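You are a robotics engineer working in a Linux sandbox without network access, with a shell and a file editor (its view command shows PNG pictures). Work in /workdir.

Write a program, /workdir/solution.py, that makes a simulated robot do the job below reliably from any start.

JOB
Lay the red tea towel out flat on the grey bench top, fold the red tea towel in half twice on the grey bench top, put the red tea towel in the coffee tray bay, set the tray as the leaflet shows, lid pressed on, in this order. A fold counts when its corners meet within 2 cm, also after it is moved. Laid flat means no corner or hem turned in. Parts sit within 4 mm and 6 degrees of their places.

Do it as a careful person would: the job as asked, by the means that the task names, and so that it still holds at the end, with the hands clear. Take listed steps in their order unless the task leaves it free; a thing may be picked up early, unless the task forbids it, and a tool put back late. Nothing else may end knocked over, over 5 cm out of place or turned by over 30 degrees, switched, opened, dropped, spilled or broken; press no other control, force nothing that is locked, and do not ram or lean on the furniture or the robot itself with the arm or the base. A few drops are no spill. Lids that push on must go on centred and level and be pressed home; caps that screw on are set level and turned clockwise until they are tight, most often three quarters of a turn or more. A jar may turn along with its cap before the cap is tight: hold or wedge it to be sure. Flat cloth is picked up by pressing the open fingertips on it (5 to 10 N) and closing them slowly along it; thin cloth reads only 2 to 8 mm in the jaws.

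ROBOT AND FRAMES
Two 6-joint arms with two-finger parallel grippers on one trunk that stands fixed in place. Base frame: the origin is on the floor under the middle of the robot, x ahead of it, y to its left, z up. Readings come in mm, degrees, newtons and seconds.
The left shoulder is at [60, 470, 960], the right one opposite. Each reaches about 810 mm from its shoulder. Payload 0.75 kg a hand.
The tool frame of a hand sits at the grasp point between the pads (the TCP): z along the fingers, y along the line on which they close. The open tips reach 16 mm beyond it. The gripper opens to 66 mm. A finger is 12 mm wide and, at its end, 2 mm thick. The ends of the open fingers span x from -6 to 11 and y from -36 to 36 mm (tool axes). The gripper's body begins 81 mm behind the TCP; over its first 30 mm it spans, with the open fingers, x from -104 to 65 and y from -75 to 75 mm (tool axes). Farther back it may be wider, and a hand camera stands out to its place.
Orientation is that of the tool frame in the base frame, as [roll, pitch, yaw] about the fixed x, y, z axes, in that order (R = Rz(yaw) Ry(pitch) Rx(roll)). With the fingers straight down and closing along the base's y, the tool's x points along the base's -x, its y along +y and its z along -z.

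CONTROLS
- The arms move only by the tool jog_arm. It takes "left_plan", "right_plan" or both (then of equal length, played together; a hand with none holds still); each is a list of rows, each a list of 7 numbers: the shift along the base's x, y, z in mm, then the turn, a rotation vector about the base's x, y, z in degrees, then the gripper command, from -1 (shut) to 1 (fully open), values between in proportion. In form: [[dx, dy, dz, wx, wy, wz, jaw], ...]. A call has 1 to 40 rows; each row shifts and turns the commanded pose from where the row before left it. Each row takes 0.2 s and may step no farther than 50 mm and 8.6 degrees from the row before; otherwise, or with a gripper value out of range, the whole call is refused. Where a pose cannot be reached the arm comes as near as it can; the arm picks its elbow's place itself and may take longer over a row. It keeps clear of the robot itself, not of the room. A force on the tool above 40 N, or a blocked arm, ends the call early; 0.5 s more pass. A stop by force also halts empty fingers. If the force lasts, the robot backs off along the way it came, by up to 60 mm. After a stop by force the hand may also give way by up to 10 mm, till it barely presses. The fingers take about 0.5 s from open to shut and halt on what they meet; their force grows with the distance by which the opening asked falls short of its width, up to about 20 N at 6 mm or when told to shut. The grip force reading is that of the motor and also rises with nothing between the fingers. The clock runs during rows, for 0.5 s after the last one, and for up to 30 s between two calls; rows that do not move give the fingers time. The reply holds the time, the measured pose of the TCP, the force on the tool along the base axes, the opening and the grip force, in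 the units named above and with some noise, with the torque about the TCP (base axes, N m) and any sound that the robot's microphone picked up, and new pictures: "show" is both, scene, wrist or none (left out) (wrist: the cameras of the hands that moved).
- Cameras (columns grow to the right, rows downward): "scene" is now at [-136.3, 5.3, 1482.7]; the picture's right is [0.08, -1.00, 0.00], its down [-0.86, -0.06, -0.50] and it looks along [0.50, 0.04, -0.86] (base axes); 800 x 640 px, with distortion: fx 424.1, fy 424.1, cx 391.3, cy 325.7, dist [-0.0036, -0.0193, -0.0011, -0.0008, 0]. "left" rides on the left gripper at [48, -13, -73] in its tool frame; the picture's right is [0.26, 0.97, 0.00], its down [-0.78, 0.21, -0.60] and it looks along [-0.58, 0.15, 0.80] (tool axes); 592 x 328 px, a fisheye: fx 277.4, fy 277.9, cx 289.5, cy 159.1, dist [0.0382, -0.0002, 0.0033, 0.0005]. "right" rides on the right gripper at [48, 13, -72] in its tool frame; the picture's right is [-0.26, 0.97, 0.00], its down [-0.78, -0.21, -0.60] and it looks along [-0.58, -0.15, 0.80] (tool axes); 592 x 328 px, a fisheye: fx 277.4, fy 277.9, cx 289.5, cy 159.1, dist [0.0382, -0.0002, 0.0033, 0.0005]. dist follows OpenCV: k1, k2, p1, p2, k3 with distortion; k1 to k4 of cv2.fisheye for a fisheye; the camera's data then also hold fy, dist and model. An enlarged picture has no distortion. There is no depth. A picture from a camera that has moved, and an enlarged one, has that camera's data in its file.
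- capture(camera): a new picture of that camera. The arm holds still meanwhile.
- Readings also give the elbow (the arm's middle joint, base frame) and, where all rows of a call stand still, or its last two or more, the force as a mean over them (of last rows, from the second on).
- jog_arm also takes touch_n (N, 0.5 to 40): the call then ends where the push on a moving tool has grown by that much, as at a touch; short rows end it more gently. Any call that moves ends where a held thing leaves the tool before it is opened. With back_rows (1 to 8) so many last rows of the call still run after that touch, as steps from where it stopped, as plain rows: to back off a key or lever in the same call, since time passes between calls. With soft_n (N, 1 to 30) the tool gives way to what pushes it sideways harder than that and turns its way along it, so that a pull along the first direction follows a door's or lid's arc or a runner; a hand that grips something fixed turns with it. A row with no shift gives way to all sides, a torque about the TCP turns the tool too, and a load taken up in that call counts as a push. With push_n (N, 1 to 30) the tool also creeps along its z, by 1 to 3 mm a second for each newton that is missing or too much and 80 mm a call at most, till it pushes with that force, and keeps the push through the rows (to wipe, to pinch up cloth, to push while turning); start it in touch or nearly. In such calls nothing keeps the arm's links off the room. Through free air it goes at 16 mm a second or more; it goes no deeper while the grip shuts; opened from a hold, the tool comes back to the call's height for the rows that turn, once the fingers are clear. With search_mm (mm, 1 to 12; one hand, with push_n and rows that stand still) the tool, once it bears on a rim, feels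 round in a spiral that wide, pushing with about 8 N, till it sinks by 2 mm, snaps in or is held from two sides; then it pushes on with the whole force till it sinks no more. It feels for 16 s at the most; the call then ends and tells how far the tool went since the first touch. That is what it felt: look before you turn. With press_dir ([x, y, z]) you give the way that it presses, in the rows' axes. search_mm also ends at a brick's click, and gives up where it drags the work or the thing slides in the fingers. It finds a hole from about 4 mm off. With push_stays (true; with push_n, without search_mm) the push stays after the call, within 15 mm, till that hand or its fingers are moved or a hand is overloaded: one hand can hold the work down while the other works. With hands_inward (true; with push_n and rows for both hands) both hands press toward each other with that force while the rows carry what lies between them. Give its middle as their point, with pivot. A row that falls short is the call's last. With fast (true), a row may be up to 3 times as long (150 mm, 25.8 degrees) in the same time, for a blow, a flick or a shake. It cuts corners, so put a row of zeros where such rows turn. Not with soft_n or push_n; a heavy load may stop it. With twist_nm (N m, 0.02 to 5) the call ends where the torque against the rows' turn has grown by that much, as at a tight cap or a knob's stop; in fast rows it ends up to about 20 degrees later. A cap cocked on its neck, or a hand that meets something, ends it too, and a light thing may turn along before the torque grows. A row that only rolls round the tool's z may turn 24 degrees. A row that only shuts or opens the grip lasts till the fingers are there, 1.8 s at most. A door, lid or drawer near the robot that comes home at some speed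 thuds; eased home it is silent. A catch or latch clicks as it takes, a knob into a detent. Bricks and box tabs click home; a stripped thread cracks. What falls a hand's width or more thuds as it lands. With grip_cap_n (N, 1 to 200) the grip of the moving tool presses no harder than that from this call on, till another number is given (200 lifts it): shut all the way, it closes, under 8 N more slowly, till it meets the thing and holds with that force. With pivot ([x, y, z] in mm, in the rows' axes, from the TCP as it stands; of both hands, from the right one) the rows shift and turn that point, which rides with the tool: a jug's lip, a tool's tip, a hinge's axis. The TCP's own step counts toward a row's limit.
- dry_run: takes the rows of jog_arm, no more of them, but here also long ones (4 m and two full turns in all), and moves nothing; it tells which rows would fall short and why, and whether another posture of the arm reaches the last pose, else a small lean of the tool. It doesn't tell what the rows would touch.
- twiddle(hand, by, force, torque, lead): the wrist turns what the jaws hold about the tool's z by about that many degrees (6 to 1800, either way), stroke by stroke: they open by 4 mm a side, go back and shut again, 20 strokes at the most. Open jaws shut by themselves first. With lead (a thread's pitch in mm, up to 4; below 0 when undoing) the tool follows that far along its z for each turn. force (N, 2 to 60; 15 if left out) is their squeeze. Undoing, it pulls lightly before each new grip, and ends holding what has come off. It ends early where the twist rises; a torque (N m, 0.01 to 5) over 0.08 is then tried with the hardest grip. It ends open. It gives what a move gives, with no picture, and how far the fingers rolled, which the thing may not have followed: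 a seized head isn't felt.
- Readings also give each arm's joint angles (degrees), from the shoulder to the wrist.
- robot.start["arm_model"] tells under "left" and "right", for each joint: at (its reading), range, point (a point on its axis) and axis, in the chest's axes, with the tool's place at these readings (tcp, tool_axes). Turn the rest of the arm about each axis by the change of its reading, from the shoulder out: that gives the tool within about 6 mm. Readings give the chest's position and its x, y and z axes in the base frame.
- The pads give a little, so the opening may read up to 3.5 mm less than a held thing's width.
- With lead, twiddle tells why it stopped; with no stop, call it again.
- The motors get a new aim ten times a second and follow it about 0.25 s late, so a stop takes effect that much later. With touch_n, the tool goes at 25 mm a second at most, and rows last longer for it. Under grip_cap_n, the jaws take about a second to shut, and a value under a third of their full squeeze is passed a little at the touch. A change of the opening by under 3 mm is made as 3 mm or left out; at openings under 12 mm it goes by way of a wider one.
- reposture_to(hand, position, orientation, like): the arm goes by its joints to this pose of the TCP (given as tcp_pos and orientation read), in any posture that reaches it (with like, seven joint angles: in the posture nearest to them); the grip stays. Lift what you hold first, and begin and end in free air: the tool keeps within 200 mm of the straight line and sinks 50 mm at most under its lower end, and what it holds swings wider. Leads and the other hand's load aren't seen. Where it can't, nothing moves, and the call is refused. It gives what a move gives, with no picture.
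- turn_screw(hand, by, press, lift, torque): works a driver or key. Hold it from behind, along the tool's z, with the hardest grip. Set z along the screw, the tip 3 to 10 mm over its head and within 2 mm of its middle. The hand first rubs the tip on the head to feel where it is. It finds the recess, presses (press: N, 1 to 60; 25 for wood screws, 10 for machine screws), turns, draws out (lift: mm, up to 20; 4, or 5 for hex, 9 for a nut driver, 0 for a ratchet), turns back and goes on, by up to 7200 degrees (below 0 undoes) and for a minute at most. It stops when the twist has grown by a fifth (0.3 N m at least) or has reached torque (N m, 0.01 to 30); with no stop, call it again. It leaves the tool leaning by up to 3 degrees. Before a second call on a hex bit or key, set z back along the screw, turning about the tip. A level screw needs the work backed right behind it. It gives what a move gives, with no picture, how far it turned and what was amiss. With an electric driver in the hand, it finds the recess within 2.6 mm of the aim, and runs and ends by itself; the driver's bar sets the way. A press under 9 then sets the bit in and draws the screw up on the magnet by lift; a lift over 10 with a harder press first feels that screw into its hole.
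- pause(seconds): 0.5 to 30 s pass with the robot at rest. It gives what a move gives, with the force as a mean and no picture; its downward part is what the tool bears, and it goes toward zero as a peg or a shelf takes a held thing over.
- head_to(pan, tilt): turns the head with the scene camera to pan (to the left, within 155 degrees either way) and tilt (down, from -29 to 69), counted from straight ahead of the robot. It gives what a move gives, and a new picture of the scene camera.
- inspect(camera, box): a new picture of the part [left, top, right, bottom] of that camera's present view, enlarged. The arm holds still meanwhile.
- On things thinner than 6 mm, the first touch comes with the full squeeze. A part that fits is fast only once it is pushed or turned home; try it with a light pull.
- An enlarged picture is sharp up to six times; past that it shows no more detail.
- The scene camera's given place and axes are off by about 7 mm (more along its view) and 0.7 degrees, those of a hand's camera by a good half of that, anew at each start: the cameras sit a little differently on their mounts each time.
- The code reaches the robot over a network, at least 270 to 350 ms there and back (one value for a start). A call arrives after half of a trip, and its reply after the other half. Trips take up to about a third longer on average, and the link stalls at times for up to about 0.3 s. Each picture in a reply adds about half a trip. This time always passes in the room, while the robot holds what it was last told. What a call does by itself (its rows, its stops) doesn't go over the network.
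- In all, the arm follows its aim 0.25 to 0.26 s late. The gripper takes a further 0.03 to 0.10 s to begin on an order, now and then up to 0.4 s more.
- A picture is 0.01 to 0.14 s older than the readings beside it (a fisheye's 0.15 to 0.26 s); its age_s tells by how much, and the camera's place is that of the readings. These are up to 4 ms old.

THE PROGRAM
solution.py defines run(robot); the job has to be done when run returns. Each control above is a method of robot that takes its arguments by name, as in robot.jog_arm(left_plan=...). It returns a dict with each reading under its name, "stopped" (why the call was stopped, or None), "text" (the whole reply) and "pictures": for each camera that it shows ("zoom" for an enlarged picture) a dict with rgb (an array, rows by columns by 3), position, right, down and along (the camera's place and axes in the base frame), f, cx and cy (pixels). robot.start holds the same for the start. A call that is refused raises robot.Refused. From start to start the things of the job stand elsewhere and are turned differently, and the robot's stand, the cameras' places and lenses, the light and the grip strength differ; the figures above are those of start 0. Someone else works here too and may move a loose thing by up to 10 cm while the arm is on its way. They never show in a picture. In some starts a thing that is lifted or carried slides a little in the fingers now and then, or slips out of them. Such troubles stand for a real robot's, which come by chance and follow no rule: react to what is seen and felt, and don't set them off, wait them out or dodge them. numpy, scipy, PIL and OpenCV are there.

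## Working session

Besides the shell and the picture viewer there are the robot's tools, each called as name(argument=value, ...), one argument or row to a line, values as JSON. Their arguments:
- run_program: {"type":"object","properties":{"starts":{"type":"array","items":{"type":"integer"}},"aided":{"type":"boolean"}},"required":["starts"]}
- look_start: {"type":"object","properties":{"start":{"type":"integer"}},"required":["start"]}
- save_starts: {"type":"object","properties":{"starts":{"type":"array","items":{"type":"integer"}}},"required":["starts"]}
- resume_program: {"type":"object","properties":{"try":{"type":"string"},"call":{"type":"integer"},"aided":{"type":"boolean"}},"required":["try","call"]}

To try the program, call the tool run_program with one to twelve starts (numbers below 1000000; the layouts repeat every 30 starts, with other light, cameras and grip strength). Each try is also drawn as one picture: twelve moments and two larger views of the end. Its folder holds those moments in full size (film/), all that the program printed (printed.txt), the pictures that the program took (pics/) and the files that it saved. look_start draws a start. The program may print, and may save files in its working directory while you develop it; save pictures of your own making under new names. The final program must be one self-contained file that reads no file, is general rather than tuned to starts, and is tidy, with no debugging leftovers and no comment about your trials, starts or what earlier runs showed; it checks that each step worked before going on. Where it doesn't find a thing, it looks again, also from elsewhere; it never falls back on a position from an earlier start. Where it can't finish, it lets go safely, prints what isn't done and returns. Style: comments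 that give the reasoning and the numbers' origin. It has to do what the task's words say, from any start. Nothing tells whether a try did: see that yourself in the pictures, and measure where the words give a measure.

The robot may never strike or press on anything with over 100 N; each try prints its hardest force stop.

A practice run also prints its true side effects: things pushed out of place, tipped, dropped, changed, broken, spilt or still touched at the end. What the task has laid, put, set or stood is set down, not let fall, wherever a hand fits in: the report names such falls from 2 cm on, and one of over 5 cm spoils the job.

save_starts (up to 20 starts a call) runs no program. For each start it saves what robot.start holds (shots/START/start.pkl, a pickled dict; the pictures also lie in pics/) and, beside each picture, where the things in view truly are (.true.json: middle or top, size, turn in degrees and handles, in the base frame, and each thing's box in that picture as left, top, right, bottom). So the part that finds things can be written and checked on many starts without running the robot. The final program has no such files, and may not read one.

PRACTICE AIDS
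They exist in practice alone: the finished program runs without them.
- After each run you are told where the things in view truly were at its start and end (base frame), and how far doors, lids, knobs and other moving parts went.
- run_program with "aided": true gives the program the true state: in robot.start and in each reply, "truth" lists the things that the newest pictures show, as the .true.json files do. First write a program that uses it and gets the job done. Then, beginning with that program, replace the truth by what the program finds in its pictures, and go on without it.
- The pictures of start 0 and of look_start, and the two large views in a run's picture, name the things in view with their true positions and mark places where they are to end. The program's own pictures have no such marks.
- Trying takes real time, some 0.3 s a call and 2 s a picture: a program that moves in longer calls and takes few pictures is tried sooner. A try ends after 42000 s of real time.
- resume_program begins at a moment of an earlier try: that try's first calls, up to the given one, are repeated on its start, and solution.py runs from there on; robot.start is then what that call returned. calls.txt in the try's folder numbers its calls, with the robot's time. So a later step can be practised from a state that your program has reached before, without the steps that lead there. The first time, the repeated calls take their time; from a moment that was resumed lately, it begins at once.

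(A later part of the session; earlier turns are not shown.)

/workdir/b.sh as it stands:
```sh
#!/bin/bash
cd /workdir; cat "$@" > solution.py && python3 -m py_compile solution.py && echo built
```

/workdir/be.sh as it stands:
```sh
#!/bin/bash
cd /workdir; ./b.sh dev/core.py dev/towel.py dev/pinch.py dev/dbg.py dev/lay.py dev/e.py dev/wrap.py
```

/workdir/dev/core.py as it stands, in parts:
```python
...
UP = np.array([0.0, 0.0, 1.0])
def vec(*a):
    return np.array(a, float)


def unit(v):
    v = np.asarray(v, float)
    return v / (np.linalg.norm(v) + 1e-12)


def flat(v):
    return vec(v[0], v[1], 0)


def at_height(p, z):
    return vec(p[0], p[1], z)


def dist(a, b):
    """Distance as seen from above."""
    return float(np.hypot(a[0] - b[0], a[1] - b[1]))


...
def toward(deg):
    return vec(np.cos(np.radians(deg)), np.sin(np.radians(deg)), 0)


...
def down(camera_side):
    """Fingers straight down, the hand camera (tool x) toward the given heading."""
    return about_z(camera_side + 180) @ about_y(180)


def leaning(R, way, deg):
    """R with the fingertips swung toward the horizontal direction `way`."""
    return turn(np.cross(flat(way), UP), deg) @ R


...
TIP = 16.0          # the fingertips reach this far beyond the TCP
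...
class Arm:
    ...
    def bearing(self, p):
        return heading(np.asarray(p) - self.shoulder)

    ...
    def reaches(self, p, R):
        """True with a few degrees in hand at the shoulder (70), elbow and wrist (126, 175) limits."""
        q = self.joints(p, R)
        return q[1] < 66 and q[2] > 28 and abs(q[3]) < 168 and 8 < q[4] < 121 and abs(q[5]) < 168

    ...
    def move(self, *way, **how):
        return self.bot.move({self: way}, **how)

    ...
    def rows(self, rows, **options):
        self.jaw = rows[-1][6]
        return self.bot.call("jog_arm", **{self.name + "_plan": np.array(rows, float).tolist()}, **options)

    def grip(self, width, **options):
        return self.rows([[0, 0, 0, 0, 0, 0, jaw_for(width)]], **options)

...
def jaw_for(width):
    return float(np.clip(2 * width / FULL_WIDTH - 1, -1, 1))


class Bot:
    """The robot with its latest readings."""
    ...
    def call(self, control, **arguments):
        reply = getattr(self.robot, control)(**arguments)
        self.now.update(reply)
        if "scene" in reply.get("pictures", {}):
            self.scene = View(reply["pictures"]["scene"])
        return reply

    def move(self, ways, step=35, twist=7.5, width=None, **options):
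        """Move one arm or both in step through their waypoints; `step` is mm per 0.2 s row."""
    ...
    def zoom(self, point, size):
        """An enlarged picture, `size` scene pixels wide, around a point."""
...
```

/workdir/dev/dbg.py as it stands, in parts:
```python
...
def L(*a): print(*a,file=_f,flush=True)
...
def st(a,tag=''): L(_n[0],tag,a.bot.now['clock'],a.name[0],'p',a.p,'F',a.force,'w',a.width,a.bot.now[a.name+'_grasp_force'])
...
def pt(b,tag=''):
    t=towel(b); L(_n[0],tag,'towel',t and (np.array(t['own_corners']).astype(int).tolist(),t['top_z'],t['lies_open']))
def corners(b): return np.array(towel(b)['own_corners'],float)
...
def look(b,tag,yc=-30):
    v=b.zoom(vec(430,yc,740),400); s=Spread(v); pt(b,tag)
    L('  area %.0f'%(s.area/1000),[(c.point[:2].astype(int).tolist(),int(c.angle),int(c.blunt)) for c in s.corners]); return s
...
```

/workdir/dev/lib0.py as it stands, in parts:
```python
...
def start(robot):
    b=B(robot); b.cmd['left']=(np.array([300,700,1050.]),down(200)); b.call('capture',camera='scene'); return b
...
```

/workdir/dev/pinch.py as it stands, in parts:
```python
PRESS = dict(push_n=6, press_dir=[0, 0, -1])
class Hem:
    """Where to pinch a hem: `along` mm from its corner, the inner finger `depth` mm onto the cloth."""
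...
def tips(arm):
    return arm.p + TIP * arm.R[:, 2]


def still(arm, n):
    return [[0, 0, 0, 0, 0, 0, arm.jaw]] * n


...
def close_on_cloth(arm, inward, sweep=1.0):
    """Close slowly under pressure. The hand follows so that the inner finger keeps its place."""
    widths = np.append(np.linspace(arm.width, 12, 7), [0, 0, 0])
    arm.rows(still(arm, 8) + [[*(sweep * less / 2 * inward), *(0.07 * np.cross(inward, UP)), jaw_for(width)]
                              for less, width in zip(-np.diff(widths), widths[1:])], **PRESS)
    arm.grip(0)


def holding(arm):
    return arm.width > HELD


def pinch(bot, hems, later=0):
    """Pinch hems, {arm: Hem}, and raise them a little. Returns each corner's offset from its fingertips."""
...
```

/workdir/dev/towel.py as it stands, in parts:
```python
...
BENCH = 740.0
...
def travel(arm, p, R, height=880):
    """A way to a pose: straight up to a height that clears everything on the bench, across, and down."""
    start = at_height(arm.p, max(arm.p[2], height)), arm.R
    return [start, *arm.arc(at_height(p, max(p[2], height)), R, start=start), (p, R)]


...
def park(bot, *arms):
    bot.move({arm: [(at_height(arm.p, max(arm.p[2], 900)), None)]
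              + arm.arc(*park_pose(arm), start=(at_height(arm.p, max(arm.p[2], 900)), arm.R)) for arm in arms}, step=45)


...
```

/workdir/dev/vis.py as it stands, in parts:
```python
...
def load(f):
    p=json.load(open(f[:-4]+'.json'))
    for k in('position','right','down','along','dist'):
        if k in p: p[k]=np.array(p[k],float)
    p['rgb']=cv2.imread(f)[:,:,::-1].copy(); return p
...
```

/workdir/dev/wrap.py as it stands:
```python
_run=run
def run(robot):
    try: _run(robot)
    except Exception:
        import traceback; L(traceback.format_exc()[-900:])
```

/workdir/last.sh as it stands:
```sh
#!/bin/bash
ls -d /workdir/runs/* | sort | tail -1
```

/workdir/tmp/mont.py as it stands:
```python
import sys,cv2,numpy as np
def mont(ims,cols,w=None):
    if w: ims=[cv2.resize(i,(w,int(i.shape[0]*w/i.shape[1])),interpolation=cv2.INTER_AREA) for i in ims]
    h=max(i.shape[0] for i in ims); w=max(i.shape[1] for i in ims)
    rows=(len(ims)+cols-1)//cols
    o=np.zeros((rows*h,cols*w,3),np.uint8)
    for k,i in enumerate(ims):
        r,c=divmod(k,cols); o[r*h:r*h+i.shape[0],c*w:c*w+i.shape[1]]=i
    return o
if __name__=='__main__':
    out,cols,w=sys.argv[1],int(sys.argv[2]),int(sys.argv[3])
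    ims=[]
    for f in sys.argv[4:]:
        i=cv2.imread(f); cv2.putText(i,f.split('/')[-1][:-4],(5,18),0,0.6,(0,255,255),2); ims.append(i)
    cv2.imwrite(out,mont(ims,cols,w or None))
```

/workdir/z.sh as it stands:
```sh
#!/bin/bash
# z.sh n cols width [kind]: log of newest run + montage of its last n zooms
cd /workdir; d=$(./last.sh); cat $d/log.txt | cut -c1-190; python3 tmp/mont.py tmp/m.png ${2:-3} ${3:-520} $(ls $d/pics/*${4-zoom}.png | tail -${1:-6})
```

View /workdir/start0/pics/000_scene.png

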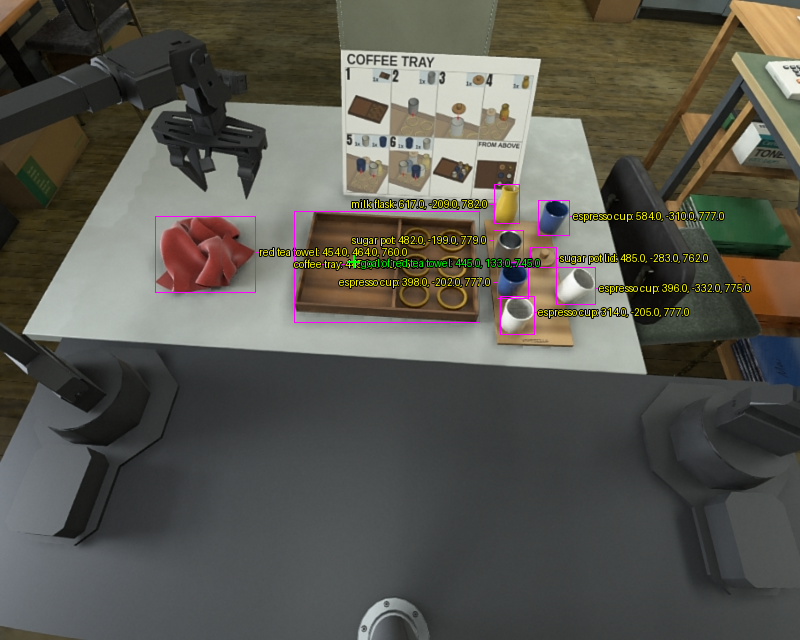

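```bash
cd /workdir && ls runs/046_start2 runs/046_start2/pics; cat runs/046_start2/log.txt | cut -c1-200; cat shots/2/*.true.json 2>/dev/null | head -c 100; ls shots/2 shots/2/pics; python3 - <<'E'
import json,glob
f=glob.glob('/workdir/shots/2/**/*scene*.true.json',recursive=True)[0]
d=json.load(open(f))
for t in (d if isinstance(d,list) else d.get('things',d)):
    print(json.dumps(t)[:600])
E
```

```text
runs/046_start2:
calls.txt
dbg001.png
dbg002.png
dbg003.png
dbg004.png
film
film.png
log.txt
pics
printed.txt
solution.py

runs/046_start2/pics:
151_zoom.json
151_zoom.png
152_scene.json
152_scene.png
153_zoom.json
153_zoom.png
155_left.json
155_left.png
161_left.json
161_left.png
170_right.json
170_right.png
175_right.json
175_right.png
182_zoom.json
182_zoom.png
185_zoom.json
185_zoom.png
188_zoom.json
188_zoom.png
191_zoom.json
191_zoom.png
197_zoom.json
197_zoom.png
2 start towel ([[274, 175, 741], [269, -213, 741], [561, -224, 741], [565, 167, 741]], 748.0, 0.98)
  area 119 [([565, 169], 92, 2), ([266, 179], 88, 2), ([262, -218], 92, 1), ([559, -229], 94, 2)]
   coarse [ 4.9 -9.2  0. ]
   STOP 7 stopped in row 17 (left hand): the torque grew by the amount asked; the commanded pose is now the me
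   level 2.7 [565.5 137.  745.5]
   fine [-2.   3.1  0. ]
   off aim [-2.8  0.2 -4.2]
15 closed 270.5 l p [540.3 149.8 760.2] F [0.2 1.6 7.5] w 2.1 3.0
16 raised, 23.5 s, corner along -18 in -29 272.7 l p [531.5 150.9 762.2] F [ 3.2 -2.4 -3.7] w 1.8 26.9
   coarse [ 7.9 -7.3  0. ]
   STOP 20 stopped in row 18 (right hand): the torque grew by the amount asked; the commanded pose is now the m
   level 4.3 [294.3 163.5 741.4]
   fine [1.1 6.  0. ]
   off aim [-0.6 -0.2 -0.1]
26 closed 291.9 r p [293.8 154.6 755.1] F [-4.9 -7.3  7.7] w 2.1 4.0
27 raised, 20.8 s, corner along -15 in -20 293.5 r p [299.1 149.3 756.6] F [ 3.2  7.8 -4.3] w 2.1 4.5
28  towel ([[296, 163, 742], [263, -197, 741], [557, -213, 741], [532, 166, 761]], 767.0, 0.94)
call 28
[28.9 17.8  0. ] [-19.8  14.7   0. ]
[33.9 17.1  0. ] [-25.1  25.7   0. ]
29  299.1 l p [ 542.6  152.8 1143.4] F [10.  -3.6  4.3] w 1.8 27.4
29  299.1 r p [ 307.3  146.6 1156.1] F [-2.  -3.1 -1. ] w 1.8 4.4
31  towel ([[307, 166, 1154], [273, 133, 795], [560, 138, 782], [546, 166, 1134]], 1155.0, 0.18)
32  307.3 l p [537.3 -90.9 919.6] F [-8.3  8.3  0.6] w 1.8 27.2
32  307.3 r p [301.5 -87.6 914.8] F [ 3.5  4.7 -1.6] w 1.8 5.0
33  towel ([[298, -67, 907], [279, 116, 741], [573, 148, 741], [542, -81, 904]], 919.0, 0.62)
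call 33
35  313.9 l p [539.2 129.6 782.8] F [ 1.7 -2.4  1.7] w 1.8 27.1
35  313.9 r p [304.6  90.3 777.6] F [-2.8 -6.5  2.8] w 1.8 3.6
36  towel ([[308, 111, 771], [279, 116, 741], [574, 146, 741], [541, 146, 778]], 781.0, 0.47)
41  towel ([[298, 117, 770], [278, 116, 741], [574, 146, 741], [562, 145, 746]], 770.0, 0.48)
call 41
shots/2:
pics
start.pkl

shots/2/pics:
000_left.json
000_left.png
000_left.true.json
000_right.json
000_right.png
000_right.true.json
000_scene.json
000_scene.png
000_scene.true.json
{"name": "red tea towel", "centre": [332.0, 327.0, 761.0], "corners": [[397.0, 400.0, 780.0], [248.0, 415.0, 741.0], [266.0, 219.0, 751.0], [341.0, 194.0, 741.0]], "top_z": 804.0, "own_corners": [[353.0, 397.0, 743.0], [428.0, 305.0, 763.0], [341.0, 194.0, 741.0], [248.0, 415.0, 741.0]], "lies_open": 0.26, "box": [170, 327, 298, 415]}
{"name": "grey bench top", "top": [575.0, 10.0, 740.0], "size": [1230.0, 790.0], "yaw": -90.0}
{"name": "coffee tray bay", "top": [395.0, -17.0, 745.0], "size": [186.0, 240.0], "yaw": -90.0}
{"name": "espresso cup", "centre": [280.0, -345.0, 777.0], "size": [54.0, 53.0, 58.0], "yaw": -94.0, "tilt": 0, "foot_top_z": [748.0, 806.0], "box": [570, 373, 610, 413]}
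{"name": "espresso cup", "centre": [364.0, -351.0, 777.0], "size": [54.0, 53.0, 58.0], "yaw": -94.0, "tilt": 0, "foot_top_z": [748.0, 806.0], "box": [563, 335, 600, 374]}
{"name": "espresso cup", "centre": [275.0, -429.0, 777.0], "size": [54.0, 53.0, 58.0], "yaw": -94.0, "tilt": 0, "foot_top_z": [748.0, 806.0], "box": [615, 376, 660, 417]}
{"name": "espresso cup", "centre": [345.0, -438.0, 777.0], "size": [54.0, 53.0, 58.0], "yaw": 4.0, "tilt": 0, "foot_top_z": [748.0, 806.0], "box": [610, 345, 650, 383]}
{"name": "sugar pot", "centre": [448.0, -356.0, 779.0], "size": [51.0, 50.0, 62.0], "yaw": -94.0, "tilt": 0, "foot_top_z": [748.0, 810.0], "box": [557, 302, 591, 340]}
{"name": "milk flask", "centre": [535.0, -395.0, 786.0], "size": [49.0, 48.0, 75.0], "yaw": 73.0, "tilt": 0, "foot_top_z": [748.0, 823.0], "box": [566, 270, 598, 305]}
{"name": "sugar pot lid", "centre": [455.0, -427.0, 762.0], "size": [53.0, 53.0, 29.0], "yaw": 178.0, "tilt": 0, "foot_top_z": [748.0, 777.0], "box": [590, 315, 617, 337]}
{"name": "coffee tray", "centre": [395.0, -100.0, 755.0], "size": [370.0, 256.0, 30.0], "yaw": -90.0, "tilt": 0, "foot_top_z": [740.0, 770.0], "box": [349, 293, 555, 410]}
{"name": "crockery board", "centre": [397.0, -395.0, 744.0], "size": [150.0, 330.0, 8.0], "yaw": -94.0, "tilt": 0, "foot_top_z": [740.0, 748.0], "box": [544, 289, 654, 431]}
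{"name": "leaflet", "centre": [705.0, -180.0, 873.0], "size": [420.0, 193.0, 265.0], "yaw": -90.0, "tilt": 0, "foot_top_z": [740.0, 1005.0], "box": [386, 133, 582, 277]}
```

```bash
cd /workdir && cat > dev/e.py <<'E'
def run(robot):
    b=Bot(robot); l,r=b.left,b.right; b.call('capture',camera='scene'); pt(b); st(l); st(r)
    for a in (l,r): a.jaw=-1; a.slack=vec(0,1,0)
    b.zoom(vec(290,110,760),70); b.zoom(vec(560,140,760),70)
    b.move({a:[(at_height(a.p,748+TIP*-a.R[2,2]),None)] for a in (l,r)},step=8); st(l); st(r); L(tips(l),tips(r))
    b.zoom(vec(290,110,760),70); pt(b)
    b.move({a:[(a.p,None)] for a in (l,r)},width=30); b.call('pause',seconds=0.5)
    b.zoom(vec(290,110,760),70); pt(b)
    b.move({a:[(a.p+vec(45*a.side,20,0),None)] for a in (l,r)},step=6); L(tips(l),tips(r))
    b.zoom(vec(290,110,760),70); pt(b)
    b.move({a:[(a.p+vec(0,0,40),None)] for a in (l,r)},step=12); park(b,l,r)
    b.zoom(vec(400,30,740),250); pt(b); L('call',_n[0])
E
./be.sh
```

```text
built
```

resume_program(
  try="runs/046_start2",
  call=149,
  aided=true,
)

```text
start 2: the program ran to its end; ended at 332 s after 13 calls; force stops 0; side effects: none; picture: runs/047_start2/film.png
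truly, at the start (base frame, mm): red tea towel middle [332.0, 327.0, 761.0], its own corners [[353.0, 397.0, 743.0], [428.0, 305.0, 763.0], [341.0, 194.0, 741.0], [248.0, 415.0, 741.0]], 26% lying open; grey bench top top [575.0, 10.0, 740.0], turned -90.0 degrees; coffee tray bay top [395.0, -17.0, 745.0], turned -90.0 degrees; espresso cup middle [280.0, -345.0, 777.0], turned -94.0 degrees; espresso cup middle [364.0, -351.0, 777.0], turned -94.0 degrees; espresso cup middle [275.0, -429.0, 777.0], turned -94.0 degrees; espresso cup middle [345.0, -438.0, 777.0], turned 4.0 degrees; sugar pot middle [448.0, -356.0, 779.0], turned -94.0 degrees; milk flask middle [535.0, -395.0, 786.0], turned 73.0 degrees; sugar pot lid middle [455.0, -427.0, 762.0], turned 178.0 degrees; coffee tray middle [395.0, -100.0, 755.0], turned -90.0 degrees; crockery board middle [397.0, -395.0, 744.0], turned -94.0 degrees; leaflet middle [705.0, -180.0, 873.0], turned -90.0 degrees
truly, at the end (base frame, mm): red tea towel middle [449.0, 56.0, 745.0], its own corners [[310.0, 138.0, 761.0], [301.0, 134.0, 741.0], [599.0, 157.0, 741.0], [584.0, 153.0, 747.0]], 48% lying open; grey bench top top [575.0, 10.0, 740.0], turned -90.0 degrees; coffee tray bay top [394.0, 513.0, 745.0], turned -91.0 degrees; espresso cup middle [280.0, -345.0, 777.0], turned -94.0 degrees; espresso cup middle [364.0, -351.0, 777.0], turned -94.0 degrees; espresso cup middle [275.0, -429.0, 777.0], turned -94.0 degrees; espresso cup middle [345.0, -438.0, 777.0], turned 4.0 degrees; sugar pot middle [448.0, -356.0, 779.0], turned -94.0 degrees; milk flask middle [535.0, -395.0, 786.0], turned 73.0 degrees; sugar pot lid middle [455.0, -427.0, 762.0], turned 178.0 degrees; coffee tray middle [392.0, 430.0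, 755.0], turned -91.0 degrees; crockery board middle [397.0, -395.0, 744.0], turned -94.0 degrees
```

```bash
cd /workdir && ./z.sh 6 3 520
```

```text
1  towel ([[308, 111, 771], [279, 116, 741], [574, 146, 741], [541, 146, 778]], 781.0, 0.47)
1  313.9 l p [539.2 129.6 782.6] F [ 2.4 -1.9  0.9] w 1.8 27.2
1  313.9 r p [304.7  90.5 777.9] F [-2.9 -5.5  1.7] w 1.8 4.0
4  316.8 l p [539.4 130.2 764.4] F [-0.6 -0.3  1.8] w 1.8 27.3
4  316.8 r p [305.2  93.2 764.6] F [-3.3 -6.4  3.5] w 1.8 4.3
[538.3 126.  749. ] [306.4 101.9 751.2]
5  towel ([[310, 115, 759], [279, 116, 741], [573, 146, 741], [540, 146, 760]], 764.0, 0.47)
8  towel ([[318, 122, 765], [278, 116, 741], [573, 147, 741], [551, 141, 762]], 767.0, 0.47)
[586.  145.9 762.1] [259.7 125.2 751.2]
10  towel ([[310, 138, 761], [301, 134, 741], [599, 157, 741], [584, 153, 747]], 762.0, 0.48)
13  towel ([[310, 138, 761], [301, 134, 741], [599, 157, 741], [584, 153, 747]], 762.0, 0.48)
call 13
```

View /workdir/tmp/m.png

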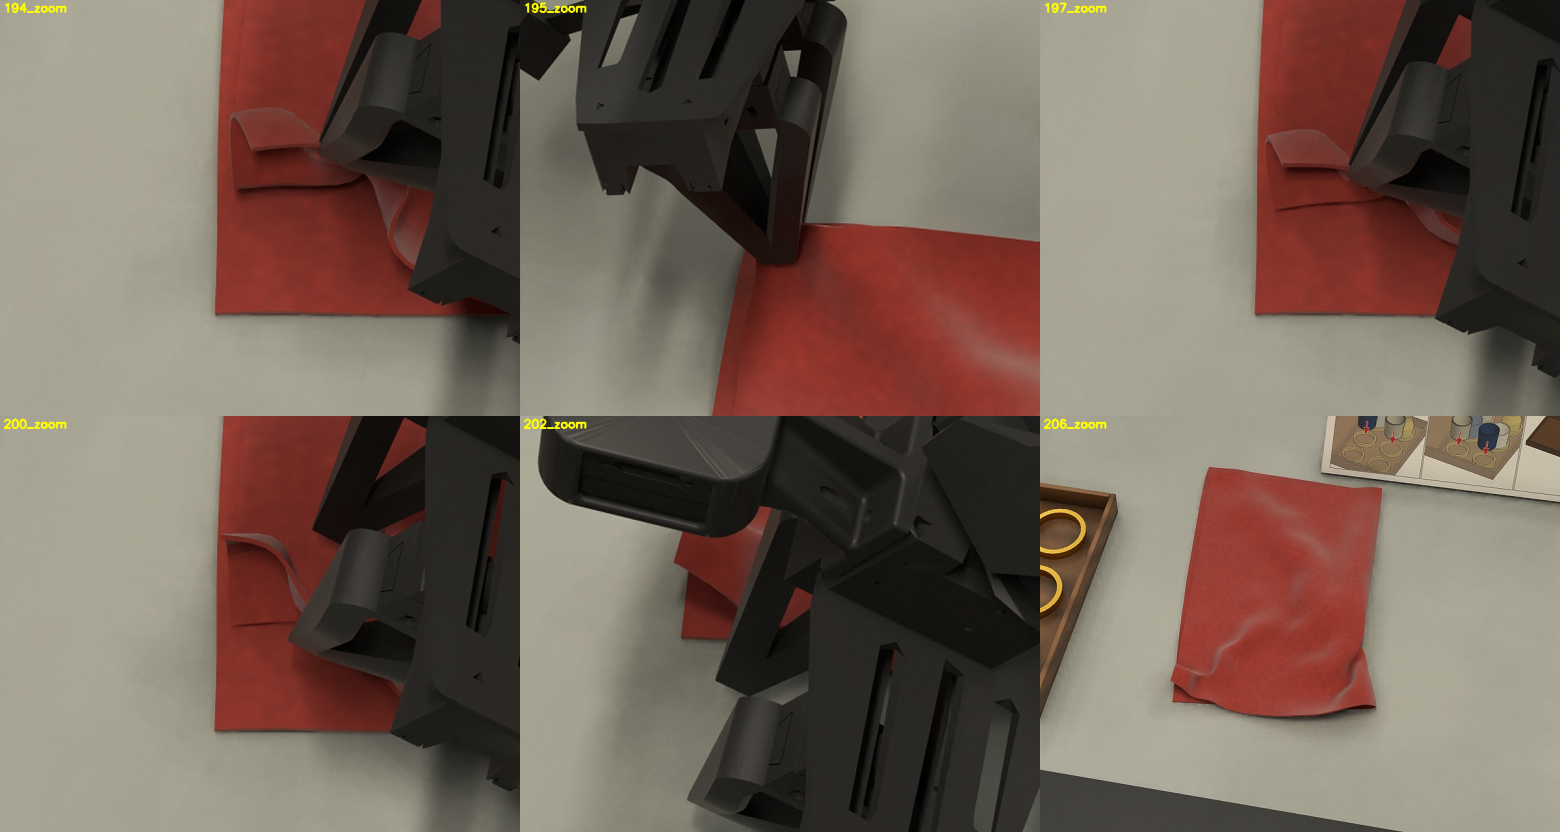

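```bash
cd /workdir && cat > dev/lay.py <<'E'
def quad(s):
    c=sorted(s.corners,key=lambda c:c.point[0]); n=sorted(c[:2],key=lambda c:-c.point[1]); f=sorted(c[-2:],key=lambda c:-c.point[1])
    return [k.point for k in (n[0],n[1],f[0],f[1])]
def fit(a,tip,R):
    for lean in range(0,60,3):
        Q=leaning(R,toward(a.bearing(tip)),lean); p=tip-TIP*Q[:,2]
        if a.reaches(p,Q): break
    return p,Q
def drag(b,a,spot,shift,push=3):
    R=leaning(down(a.bearing(spot)+180),toward(a.bearing(spot)),10); p=at_height(spot,BENCH+3)-TIP*R[:,2]
    a.move(*travel(a,p+25*UP,R),width=0,step=45); a.go(p+8*UP,R,step=10)
    a.rows([[0,0,0,0,0,0,-1]]*8,push_n=push,press_dir=[0,0,-1])
    n=int(np.linalg.norm(shift)/3)+1
    a.rows([[*(shift/n),0,0,0,-1]]*n,push_n=push,press_dir=[0,0,-1])
    a.go(a.p+40*UP); park(b,a)
def near(b,p):
    C=corners(b); return flat(C[np.argmin(np.hypot(*(C-p)[:,:2].T))])
def diag(c,u,v,outer=12,width=38):
    h=Hem(c,u,v); h.inward=unit(h.leg+h.other_leg); h.width=width; h.offset=h.inward*(outer+width/2); return h
E
cat > dev/e.py <<'E'
def run(robot):
    b=Bot(robot); l,r=b.left,b.right; b.call('capture',camera='scene')
    s=look(b,'start'); nl,nr,fl,fr=quad(s); c={l:near(b,fl),r:near(b,nl)}
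    off=pinch(b,{l:diag(fl,fr-fl,nl-fl),r:diag(nl,nr-nl,fl-nl)}); l.look(); r.look(); pt(b); L('call',_n[0])
    if off is None: return
    L(off[l],off[r]); off={l:vec(22,22,0),r:vec(-22,22,0)}; R={a:a.R for a in (l,r)}; half=dist(c[l],c[r])/2-22+3; X=420
    def go(*pts,**k): b.move({a:[fit(a,vec(X+a.side*half,y,z),R[a]) for y,z in pts] for a in (l,r)},**k)
    go((135,800),(100,950),(100,1135),(150,1135),step=25); st(l); st(r); b.call('pause',seconds=1); b.zoom(vec(400,100,900),400); pt(b)
    if not (holding(l) and holding(r)): return
    go((145,1110),(125,1080),(20,985),(-80,910),step=15); st(l); st(r); b.zoom(vec(400,30,800),400); pt(b); L('call',_n[0])
    C=corners(b); low=C[C[:,2]<760]; T={l:low[np.argmax(low[:,0])]-off[l],r:low[np.argmin(low[:,0])]-off[r]}
    b.move({a:[fit(a,at_height(T[a],z)+vec(0,dy,0),R[a]) for dy,z in ((-130,885),(-50,835),(-5,795))] for a in (l,r)},step=15)
    b.move({a:[fit(a,at_height(T[a],760),R[a])] for a in (l,r)},step=10); st(l); st(r); b.zoom(vec(400,30,800),400); pt(b); L('call',_n[0]); l.look(); r.look()
    b.move({a:[(a.p,None)] for a in (l,r)},width=50); b.call('pause',seconds=0.5)
    b.move({a:[(a.p+vec(0,0,40),None)] for a in (l,r)},step=12); park(b,l,r)
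    b.zoom(vec(400,30,740),250); pt(b); L('call',_n[0])
E
./be.sh
```

```text
built
```

resume_program(
  try="runs/045_start2",
  call=114,
  aided=true,
)

```text
start 2: the program ran to its end; ended at 308 s after 40 calls; force stops 0; side effects: ct towel is still touched; picture: runs/048_start2/film.png
truly, at the start (base frame, mm): red tea towel middle [332.0, 327.0, 761.0], its own corners [[353.0, 397.0, 743.0], [428.0, 305.0, 763.0], [341.0, 194.0, 741.0], [248.0, 415.0, 741.0]], 26% lying open; grey bench top top [575.0, 10.0, 740.0], turned -90.0 degrees; coffee tray bay top [395.0, -17.0, 745.0], turned -90.0 degrees; espresso cup middle [280.0, -345.0, 777.0], turned -94.0 degrees; espresso cup middle [364.0, -351.0, 777.0], turned -94.0 degrees; espresso cup middle [275.0, -429.0, 777.0], turned -94.0 degrees; espresso cup middle [345.0, -438.0, 777.0], turned 4.0 degrees; sugar pot middle [448.0, -356.0, 779.0], turned -94.0 degrees; milk flask middle [535.0, -395.0, 786.0], turned 73.0 degrees; sugar pot lid middle [455.0, -427.0, 762.0], turned 178.0 degrees; coffee tray middle [395.0, -100.0, 755.0], turned -90.0 degrees; crockery board middle [397.0, -395.0, 744.0], turned -94.0 degrees; leaflet middle [705.0, -180.0, 873.0], turned -90.0 degrees
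truly, at the end (base frame, mm): red tea towel middle [296.0, 130.0, 905.0], its own corners [[283.0, 146.0, 1124.0], [303.0, 68.0, 792.0], [331.0, 42.0, 741.0], [335.0, 169.0, 860.0]], 14% lying open; grey bench top top [575.0, 10.0, 740.0], turned -90.0 degrees; coffee tray bay top [394.0, 513.0, 745.0], turned -91.0 degrees; espresso cup middle [280.0, -345.0, 777.0], turned -94.0 degrees; espresso cup middle [364.0, -351.0, 777.0], turned -94.0 degrees; espresso cup middle [275.0, -429.0, 777.0], turned -94.0 degrees; espresso cup middle [345.0, -438.0, 777.0], turned 4.0 degrees; sugar pot middle [448.0, -356.0, 779.0], turned -94.0 degrees; milk flask middle [535.0, -395.0, 786.0], turned 73.0 degrees; sugar pot lid middle [455.0, -427.0, 762.0], turned 178.0 degrees
```

```bash
cd /workdir && d=$(./last.sh); cat $d/log.txt | cut -c1-190; python3 tmp/mont.py tmp/m.png 3 520 $(ls $d/pics/*.png | tail -9)
```

```text
2 start towel ([[274, 175, 741], [269, -213, 741], [561, -224, 741], [565, 167, 741]], 748.0, 0.98)
  area 119 [([566, 169], 91, 3), ([266, 179], 88, 1), ([262, -218], 92, 1), ([559, -229], 94, 2)]
   coarse [ 0.9 -8.   0. ]
   STOP 7 stopped in row 16 (left hand): the torque grew by the amount asked; the commanded pose is now the me
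   level 1.9 [547.2 140.5 742.6]
   fine [-0. -1.  0.]
   off aim [ 2.4 -1.8  3.3]
15 closed 270.4 l p [551.3 130.8 758.8] F [5.1 0.4 8.2] w 1.8 3.6
16 raised, 22.6 s, corner along -31 in -32 271.6 l p [541.7 127.6 759. ] F [ 9.3 -4.6  2.6] w 1.0 2.0
   coarse [-0.9  7.   0. ]
   STOP 20 stopped in row 18 (right hand): the torque grew by the amount asked; the commanded pose is now the m
    20 right hand out of reach, approached as far as the arm can: row 17 (row 17: the arm would meet the robot's body; short by 0.0 mm and 0.0 degr
   level 3.3 [288.5 169.1 748.3]
   fine [-4.  -2.9  0. ]
    25 right hand out of reach, approached as far as the arm can: row 1 (row 1: the arm would meet the robot's body; short by 6.0 mm and 1.0 degree
   off aim [-0.5  2.5  2.9]
    27 right hand out of reach, approached as far as the arm can: row 2 (row 2: the arm would meet the robot's body; short by 0.0 mm and 0.0 degree
28 closed 290.5 r p [275.8 157.1 765.4] F [-0.3 -1.7  2.6] w 0.0 20.7
29 raised, 20.5 s, corner along -20 in -30 292.1 r p [274.6 154.8 772. ] F [ 0.2  4.8 -3.7] w 0.0 20.9
   fine [1. 1. 0.]
   off aim [ 0.7 -0.2 -0.1]
    33 right hand out of reach, approached as far as the arm can: row 3 (row 3: the arm would meet the robot's body; short by 0.0 mm and 0.0 degree
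34 closed 298.4 r p [278.8 157.2 760.4] F [ -2.5 -10.1   3.9] w 1.8 26.9
35 raised, 28.3 s, corner along -21 in -32 299.9 r p [277.9 154.9 767. ] F [ 1.4 10.7 -5.1] w 1.8 27.0
37  towel ([[281, 159, 741], [260, -200, 741], [553, -211, 741], [547, 152, 741]], 759.0, 0.95)
call 37
[15.  30.5  0. ] [-24.1  21.4   0. ]
38  305.9 l p [ 538.4  160.7 1137.9] F [-0.1  0.2 -3.1] w 0.7 0.0
38  305.9 r p [ 283.3  139.8 1152.6] F [-1.  -6.6 -3. ] w 1.8 26.8
40  towel ([[283, 146, 1124], [300, 83, 790], [331, 42, 741], [333, 178, 861]], 1139.0, 0.14)
```

View /workdir/tmp/m.png

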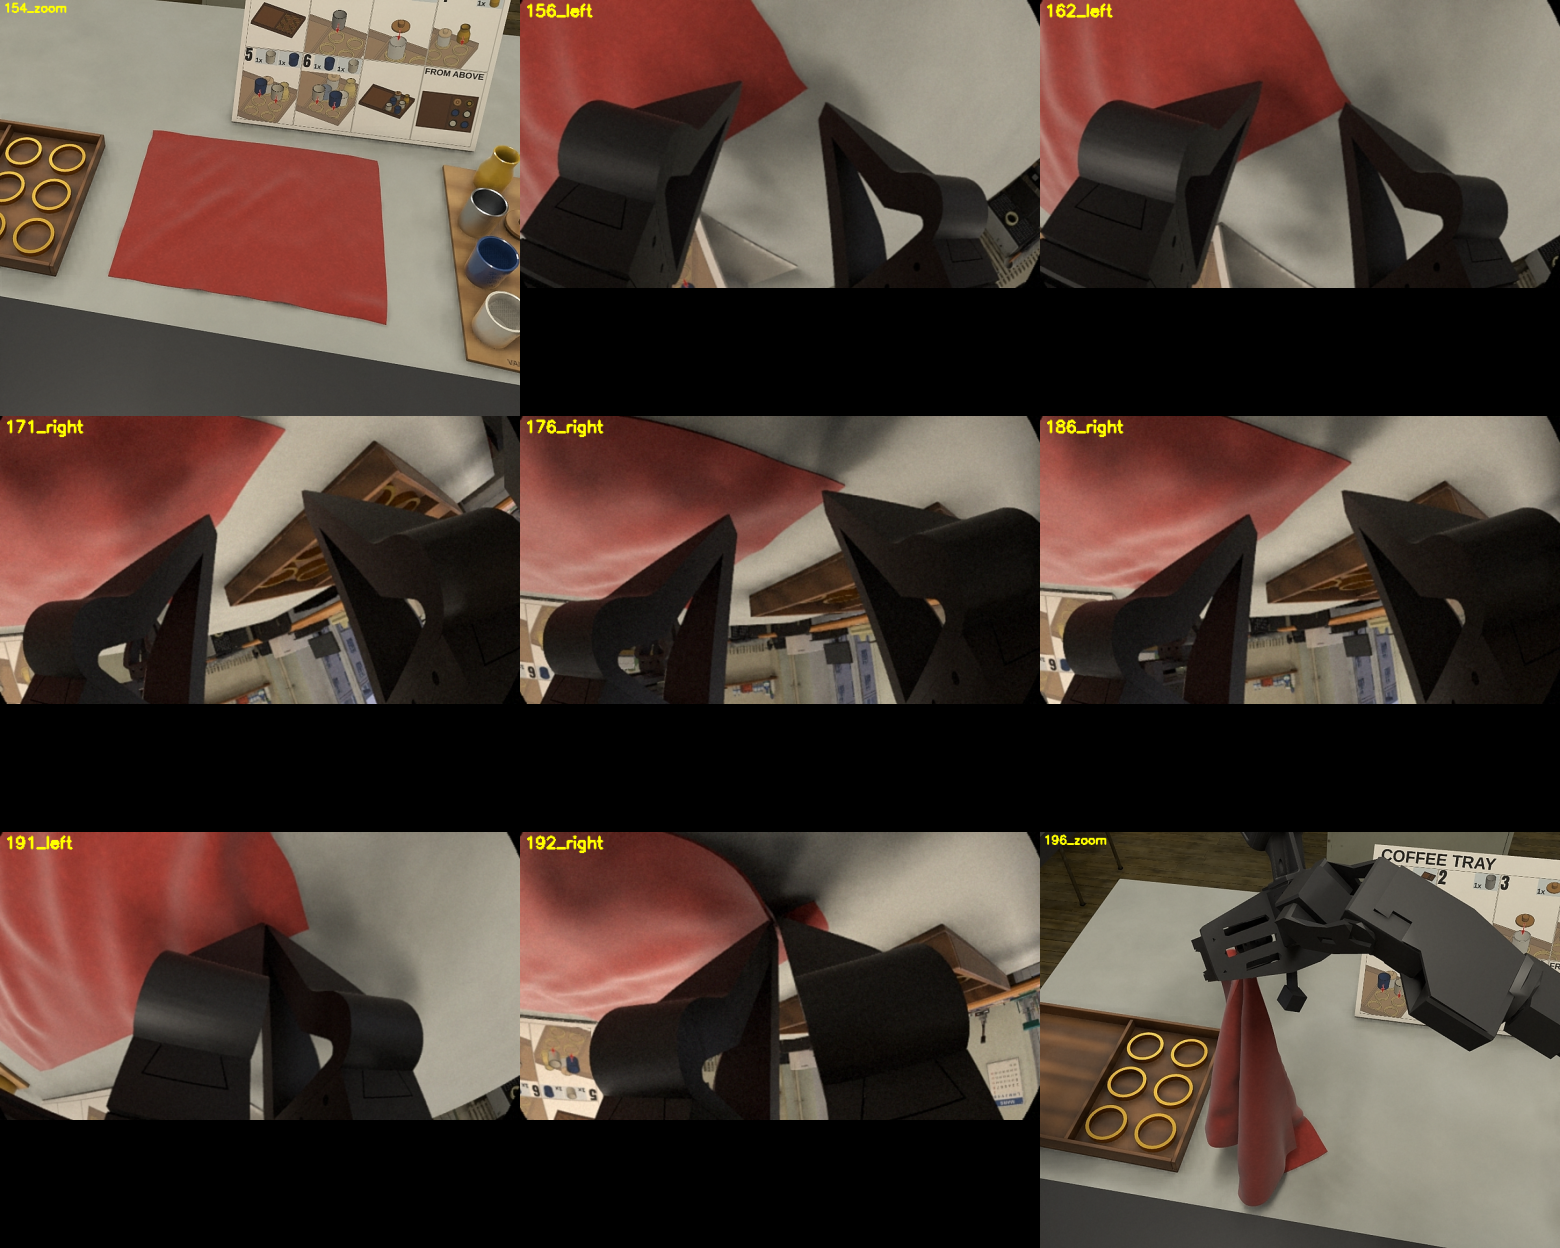

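```bash
cd /workdir && sed -n 120,132p runs/048_start2/calls.txt | cut -c1-260; cat > dev/e.py <<'E'
def run(robot):
    b=Bot(robot); l,r=b.left,b.right; st(l); L(robot.start['text'][:600]); l.jaw=-1
    for i in range(3): b.call('pause',seconds=0.5); st(l,'pause')
    l.grip(0); st(l,'shut again')
    l.rows(still(l,5)); st(l,'still rows')
    x=l.grip(0,grip_cap_n=25); st(l,'cap 25'); L(x['text'][:300])
    l.grip(0,grip_cap_n=200); st(l,'cap 200')
    l.grip(1.5); st(l,'1.5'); l.grip(0); st(l,'0'); l.look()
E
./be.sh
```

```text
120 253.2 s jog_arm
121 257.4 s jog_arm
122 259.4 s jog_arm
123 259.8 s capture
124 261.6 s jog_arm
125 262.8 s jog_arm
126 263.9 s jog_arm
127 265.1 s jog_arm
128 269.3 s jog_arm
129 270.4 s jog_arm
130 271.6 s jog_arm
131 271.9 s capture
132 273.8 s jog_arm
built
```

resume_program(
  try="runs/048_start2",
  call=128,
  aided=true,
)

```text
start 2: the program ran to its end; ended at 287 s after 10 calls; force stops 0; side effects: ct towel is still touched; picture: runs/049_start2/film.png
truly, at the start (base frame, mm): red tea towel middle [332.0, 327.0, 761.0], its own corners [[353.0, 397.0, 743.0], [428.0, 305.0, 763.0], [341.0, 194.0, 741.0], [248.0, 415.0, 741.0]], 26% lying open; grey bench top top [575.0, 10.0, 740.0], turned -90.0 degrees; coffee tray bay top [395.0, -17.0, 745.0], turned -90.0 degrees; espresso cup middle [280.0, -345.0, 777.0], turned -94.0 degrees; espresso cup middle [364.0, -351.0, 777.0], turned -94.0 degrees; espresso cup middle [275.0, -429.0, 777.0], turned -94.0 degrees; espresso cup middle [345.0, -438.0, 777.0], turned 4.0 degrees; sugar pot middle [448.0, -356.0, 779.0], turned -94.0 degrees; milk flask middle [535.0, -395.0, 786.0], turned 73.0 degrees; sugar pot lid middle [455.0, -427.0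, 762.0], turned 178.0 degrees; coffee tray middle [395.0, -100.0, 755.0], turned -90.0 degrees; crockery board middle [397.0, -395.0, 744.0], turned -94.0 degrees; leaflet middle [705.0, -180.0, 873.0], turned -90.0 degrees
truly, at the end (base frame, mm): red tea towel middle [422.0, -25.0, 741.0], its own corners [[278.0, 177.0, 741.0], [269.0, -213.0, 741.0], [561.0, -224.0, 741.0], [556.0, 156.0, 741.0]], 98% lying open; grey bench top top [575.0, 10.0, 740.0], turned -90.0 degrees; coffee tray bay top [394.0, 513.0, 745.0], turned -91.0 degrees; espresso cup middle [280.0, -345.0, 777.0], turned -94.0 degrees; espresso cup middle [364.0, -351.0, 777.0], turned -94.0 degrees; espresso cup middle [275.0, -429.0, 777.0], turned -94.0 degrees; sugar pot middle [448.0, -356.0, 779.0], turned -94.0 degrees; milk flask middle [535.0, -395.0, 786.0], turned 73.0 degrees; sugar pot lid middle [455.0, -427.0, 762.0], turned 178.0 degrees; coffee tray middle [392.0, 430.0, 755.0], turned -91.0 degrees; leaflet middle [705.0, -180.0, 873.0], turned -90.0 degrees
```

```bash
cd /workdir && d=$(./last.sh); cat $d/log.txt | cut -c1-250
```

```text
0  269.3 l p [551.3 130.8 758.7] F [ 6.5 -1.   7.8] w 1.8 3.8
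clock: 269.3
left_tcp_pos: [551.3, 130.8, 758.7]
left_orientation: [-178.9, 4.0, 135.5]
left_ft_force: [6.5, -1.0, 7.8]
left_torque: [0.11, -0.05, -0.11]
left_gripper_width: 1.8
left_grasp_force: 3.8
left_joint angles: [34.0, 63.7, 0.0, 42.2, 2.0, 70.5, -11.2]
left_elbow: [305.2, 305.2, 1040.1]
right_tcp_pos: [281.0, 153.1, 801.1]
right_orientation: [168.6, 35.4, -142.4]
right_ft_force: [0.4, -0.3, -0.4]
right_torque: [0.06, -0.01, 0.04]
right_gripper_width: 38.1
right_grasp_force: 0.1
right_joint angles: [73.5, 53.1, 0.0, 63.0, -20.5, 29.8, 47.0]
right_elbow: [138.0, -206.0, 1092.0]
left join
1 pause 270.7 l p [551.  130.6 758.8] F [ 6.  -0.1  7.9] w 1.8 3.4
2 pause 272.0 l p [550.8 130.4 758.8] F [4.8 0.5 8.7] w 1.8 3.8
3 pause 273.3 l p [550.9 130.3 758.8] F [ 5.9 -0.4  7.4] w 1.8 3.5
4 shut again 274.4 l p [550.8 130.2 758.8] F [4.8 0.1 8.3] w 1.8 3.4
5 still rows 276.2 l p [550.6 130.  758.7] F [ 5.4 -0.3  8.2] w 1.8 3.5
6 cap 25 277.3 l p [550.5 130.  758.7] F [5.4 0.  7.3] w 1.8 3.1
clock: 277.3
left_tcp_pos: [550.5, 130.0, 758.7]
left_orientation: [-178.8, 4.0, 135.4]
left_ft_force: [5.4, 0.0, 7.3]
left_mean force: [5.38, -0.58, 7.89]
left_torque: [0.16, -0.01, -0.04]
left_gripper_width: 1.8
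left_grasp_force: 3.1
left_joint angles: [34.1, 63.6, 0.0, 42.3, 2.0, 70.5, -11.2]
lef
7 cap 200 278.3 l p [550.4 129.9 758.7] F [4.7 0.3 8.6] w 1.8 2.8
8 1.5 280.2 l p [550.7 130.5 759.2] F [ 2.4 -1.4  0.5] w 0.7 0.3
9 0 286.0 l p [550.7 130.5 759.3] F [-0.3  0.   0.8] w 0.7 0.3
```

```bash
cd /workdir && python3 - <<'E'
s=open('dev/pinch.py').read()
a=s.index("    widths = np.append(np.linspace(arm.width, 12, 7)")
b=s.index("def holding(arm)")
s=s[:a]+'''    widths = np.append(np.linspace(arm.width, 9, 7), [9, 9])
    arm.rows(still(arm, 8) + [[*(sweep * less / 2 * inward), *(0.07 * np.cross(inward, UP)), jaw_for(width)]
                              for less, width in zip(-np.diff(widths), widths[1:])], **PRESS); st(arm,'  nearly')
    for _ in range(3):
        arm.grip(0); st(arm,'  shut')
        if arm.bot.now[arm.name + "_grasp_force"] > 12:
            break
        arm.grip(9)


'''+s[b:]
open('dev/pinch.py','w').write(s)
s=open('dev/lay.py').read()
s=s[:s.index('def diag')]+'''def diag(c,u,v,outer=12,width=38,ang=45):
    h=Hem(c,u,v); mid=unit(h.leg+h.other_leg); h.inward=unit(np.sin(np.radians(ang))*h.leg+np.cos(np.radians(ang))*h.other_leg); h.width=width; h.offset=mid*outer+h.inward*(width/2); return h
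'''
open('dev/lay.py','w').write(s)
E
cat > dev/e.py <<'E'
def run(robot):
    b=Bot(robot); l,r=b.left,b.right; b.call('capture',camera='scene')
    s=look(b,'start'); nl,nr,fl,fr=quad(s); c={l:near(b,fl),r:near(b,nl)}
    off=pinch(b,{l:diag(fl,fr-fl,nl-fl,14),r:diag(nl,nr-nl,fl-nl,18,ang=35)}); l.look(); r.look(); pt(b); L('call',_n[0])
    if off is None: return
    L(off[l],off[r]); off={l:vec(23,23,0),r:vec(-27,23,0)}; R={a:a.R for a in (l,r)}; half=dist(c[l],c[r])/2-25+3; X=425
    def go(*pts,**k): b.move({a:[fit(a,vec(X+a.side*half,y,z),R[a]) for y,z in pts] for a in (l,r)},**k)
    go((135,800),(100,950),(100,1135),(150,1135),step=25); st(l); st(r); b.call('pause',seconds=1); b.zoom(vec(400,100,900),400); pt(b)
    if not (holding(l) and holding(r)): return
    go((145,1110),(125,1080),(20,985),(-80,910),step=15); st(l); st(r); b.zoom(vec(400,30,800),400); pt(b); L('call',_n[0])
    C=corners(b); low=C[C[:,2]<760]; T={l:low[np.argmax(low[:,0])]-off[l],r:low[np.argmin(low[:,0])]-off[r]}
    b.move({a:[fit(a,at_height(T[a],z)+vec(0,dy,0),R[a]) for dy,z in ((-130,885),(-50,835),(-5,795))] for a in (l,r)},step=15)
    b.move({a:[fit(a,at_height(T[a],760),R[a])] for a in (l,r)},step=10); st(l); st(r); b.zoom(vec(400,30,800),400); pt(b); L('call',_n[0]); l.look(); r.look()
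    b.move({a:[(a.p,None)] for a in (l,r)},width=50); b.call('pause',seconds=0.5)
    b.move({a:[(a.p+vec(0,0,40),None)] for a in (l,r)},step=12); park(b,l,r)
    b.zoom(vec(400,30,740),250); pt(b); L('call',_n[0])
E
./be.sh
```

```text
built
```

resume_program(
  try="runs/045_start2",
  call=114,
  aided=true,
)

```text
start 2: the program ran to its end; ended at 390 s after 64 calls; force stops 0; side effects: none; picture: runs/050_start2/film.png
truly, at the start (base frame, mm): red tea towel middle [332.0, 327.0, 761.0], its own corners [[353.0, 397.0, 743.0], [428.0, 305.0, 763.0], [341.0, 194.0, 741.0], [248.0, 415.0, 741.0]], 26% lying open; grey bench top top [575.0, 10.0, 740.0], turned -90.0 degrees; coffee tray bay top [395.0, -17.0, 745.0], turned -90.0 degrees; espresso cup middle [280.0, -345.0, 777.0], turned -94.0 degrees; espresso cup middle [364.0, -351.0, 777.0], turned -94.0 degrees; espresso cup middle [275.0, -429.0, 777.0], turned -94.0 degrees; espresso cup middle [345.0, -438.0, 777.0], turned 4.0 degrees; sugar pot middle [448.0, -356.0, 779.0], turned -94.0 degrees; milk flask middle [535.0, -395.0, 786.0], turned 73.0 degrees; sugar pot lid middle [455.0, -427.0, 762.0], turned 178.0 degrees; coffee tray middle [395.0, -100.0, 755.0], turned -90.0 degrees; crockery board middle [397.0, -395.0, 744.0], turned -94.0 degrees; leaflet middle [705.0, -180.0, 873.0], turned -90.0 degrees
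truly, at the end (base frame, mm): red tea towel middle [535.0, 58.0, 754.0], its own corners [[526.0, 95.0, 753.0], [478.0, 19.0, 741.0], [571.0, 151.0, 743.0], [538.0, 156.0, 741.0]], 25% lying open; grey bench top top [575.0, 10.0, 740.0], turned -90.0 degrees; coffee tray bay top [394.0, 513.0, 745.0], turned -91.0 degrees; espresso cup middle [280.0, -345.0, 777.0], turned -94.0 degrees; espresso cup middle [364.0, -351.0, 777.0], turned -94.0 degrees; espresso cup middle [275.0, -429.0, 777.0], turned -94.0 degrees; espresso cup middle [345.0, -438.0, 777.0], turned 4.0 degrees; sugar pot middle [448.0, -356.0, 779.0], turned -94.0 degrees; milk flask middle [535.0, -395.0, 786.0], turned 73.0 degrees; sugar pot lid middle [455.0, -427.0, 762.0], turned 178.0 degrees; coffee tray middle [392.0, 430.0, 755.0], turned -91.0 degrees; crockery board middle [397.0, -395.0, 744.0], turned -94.0 degrees
```

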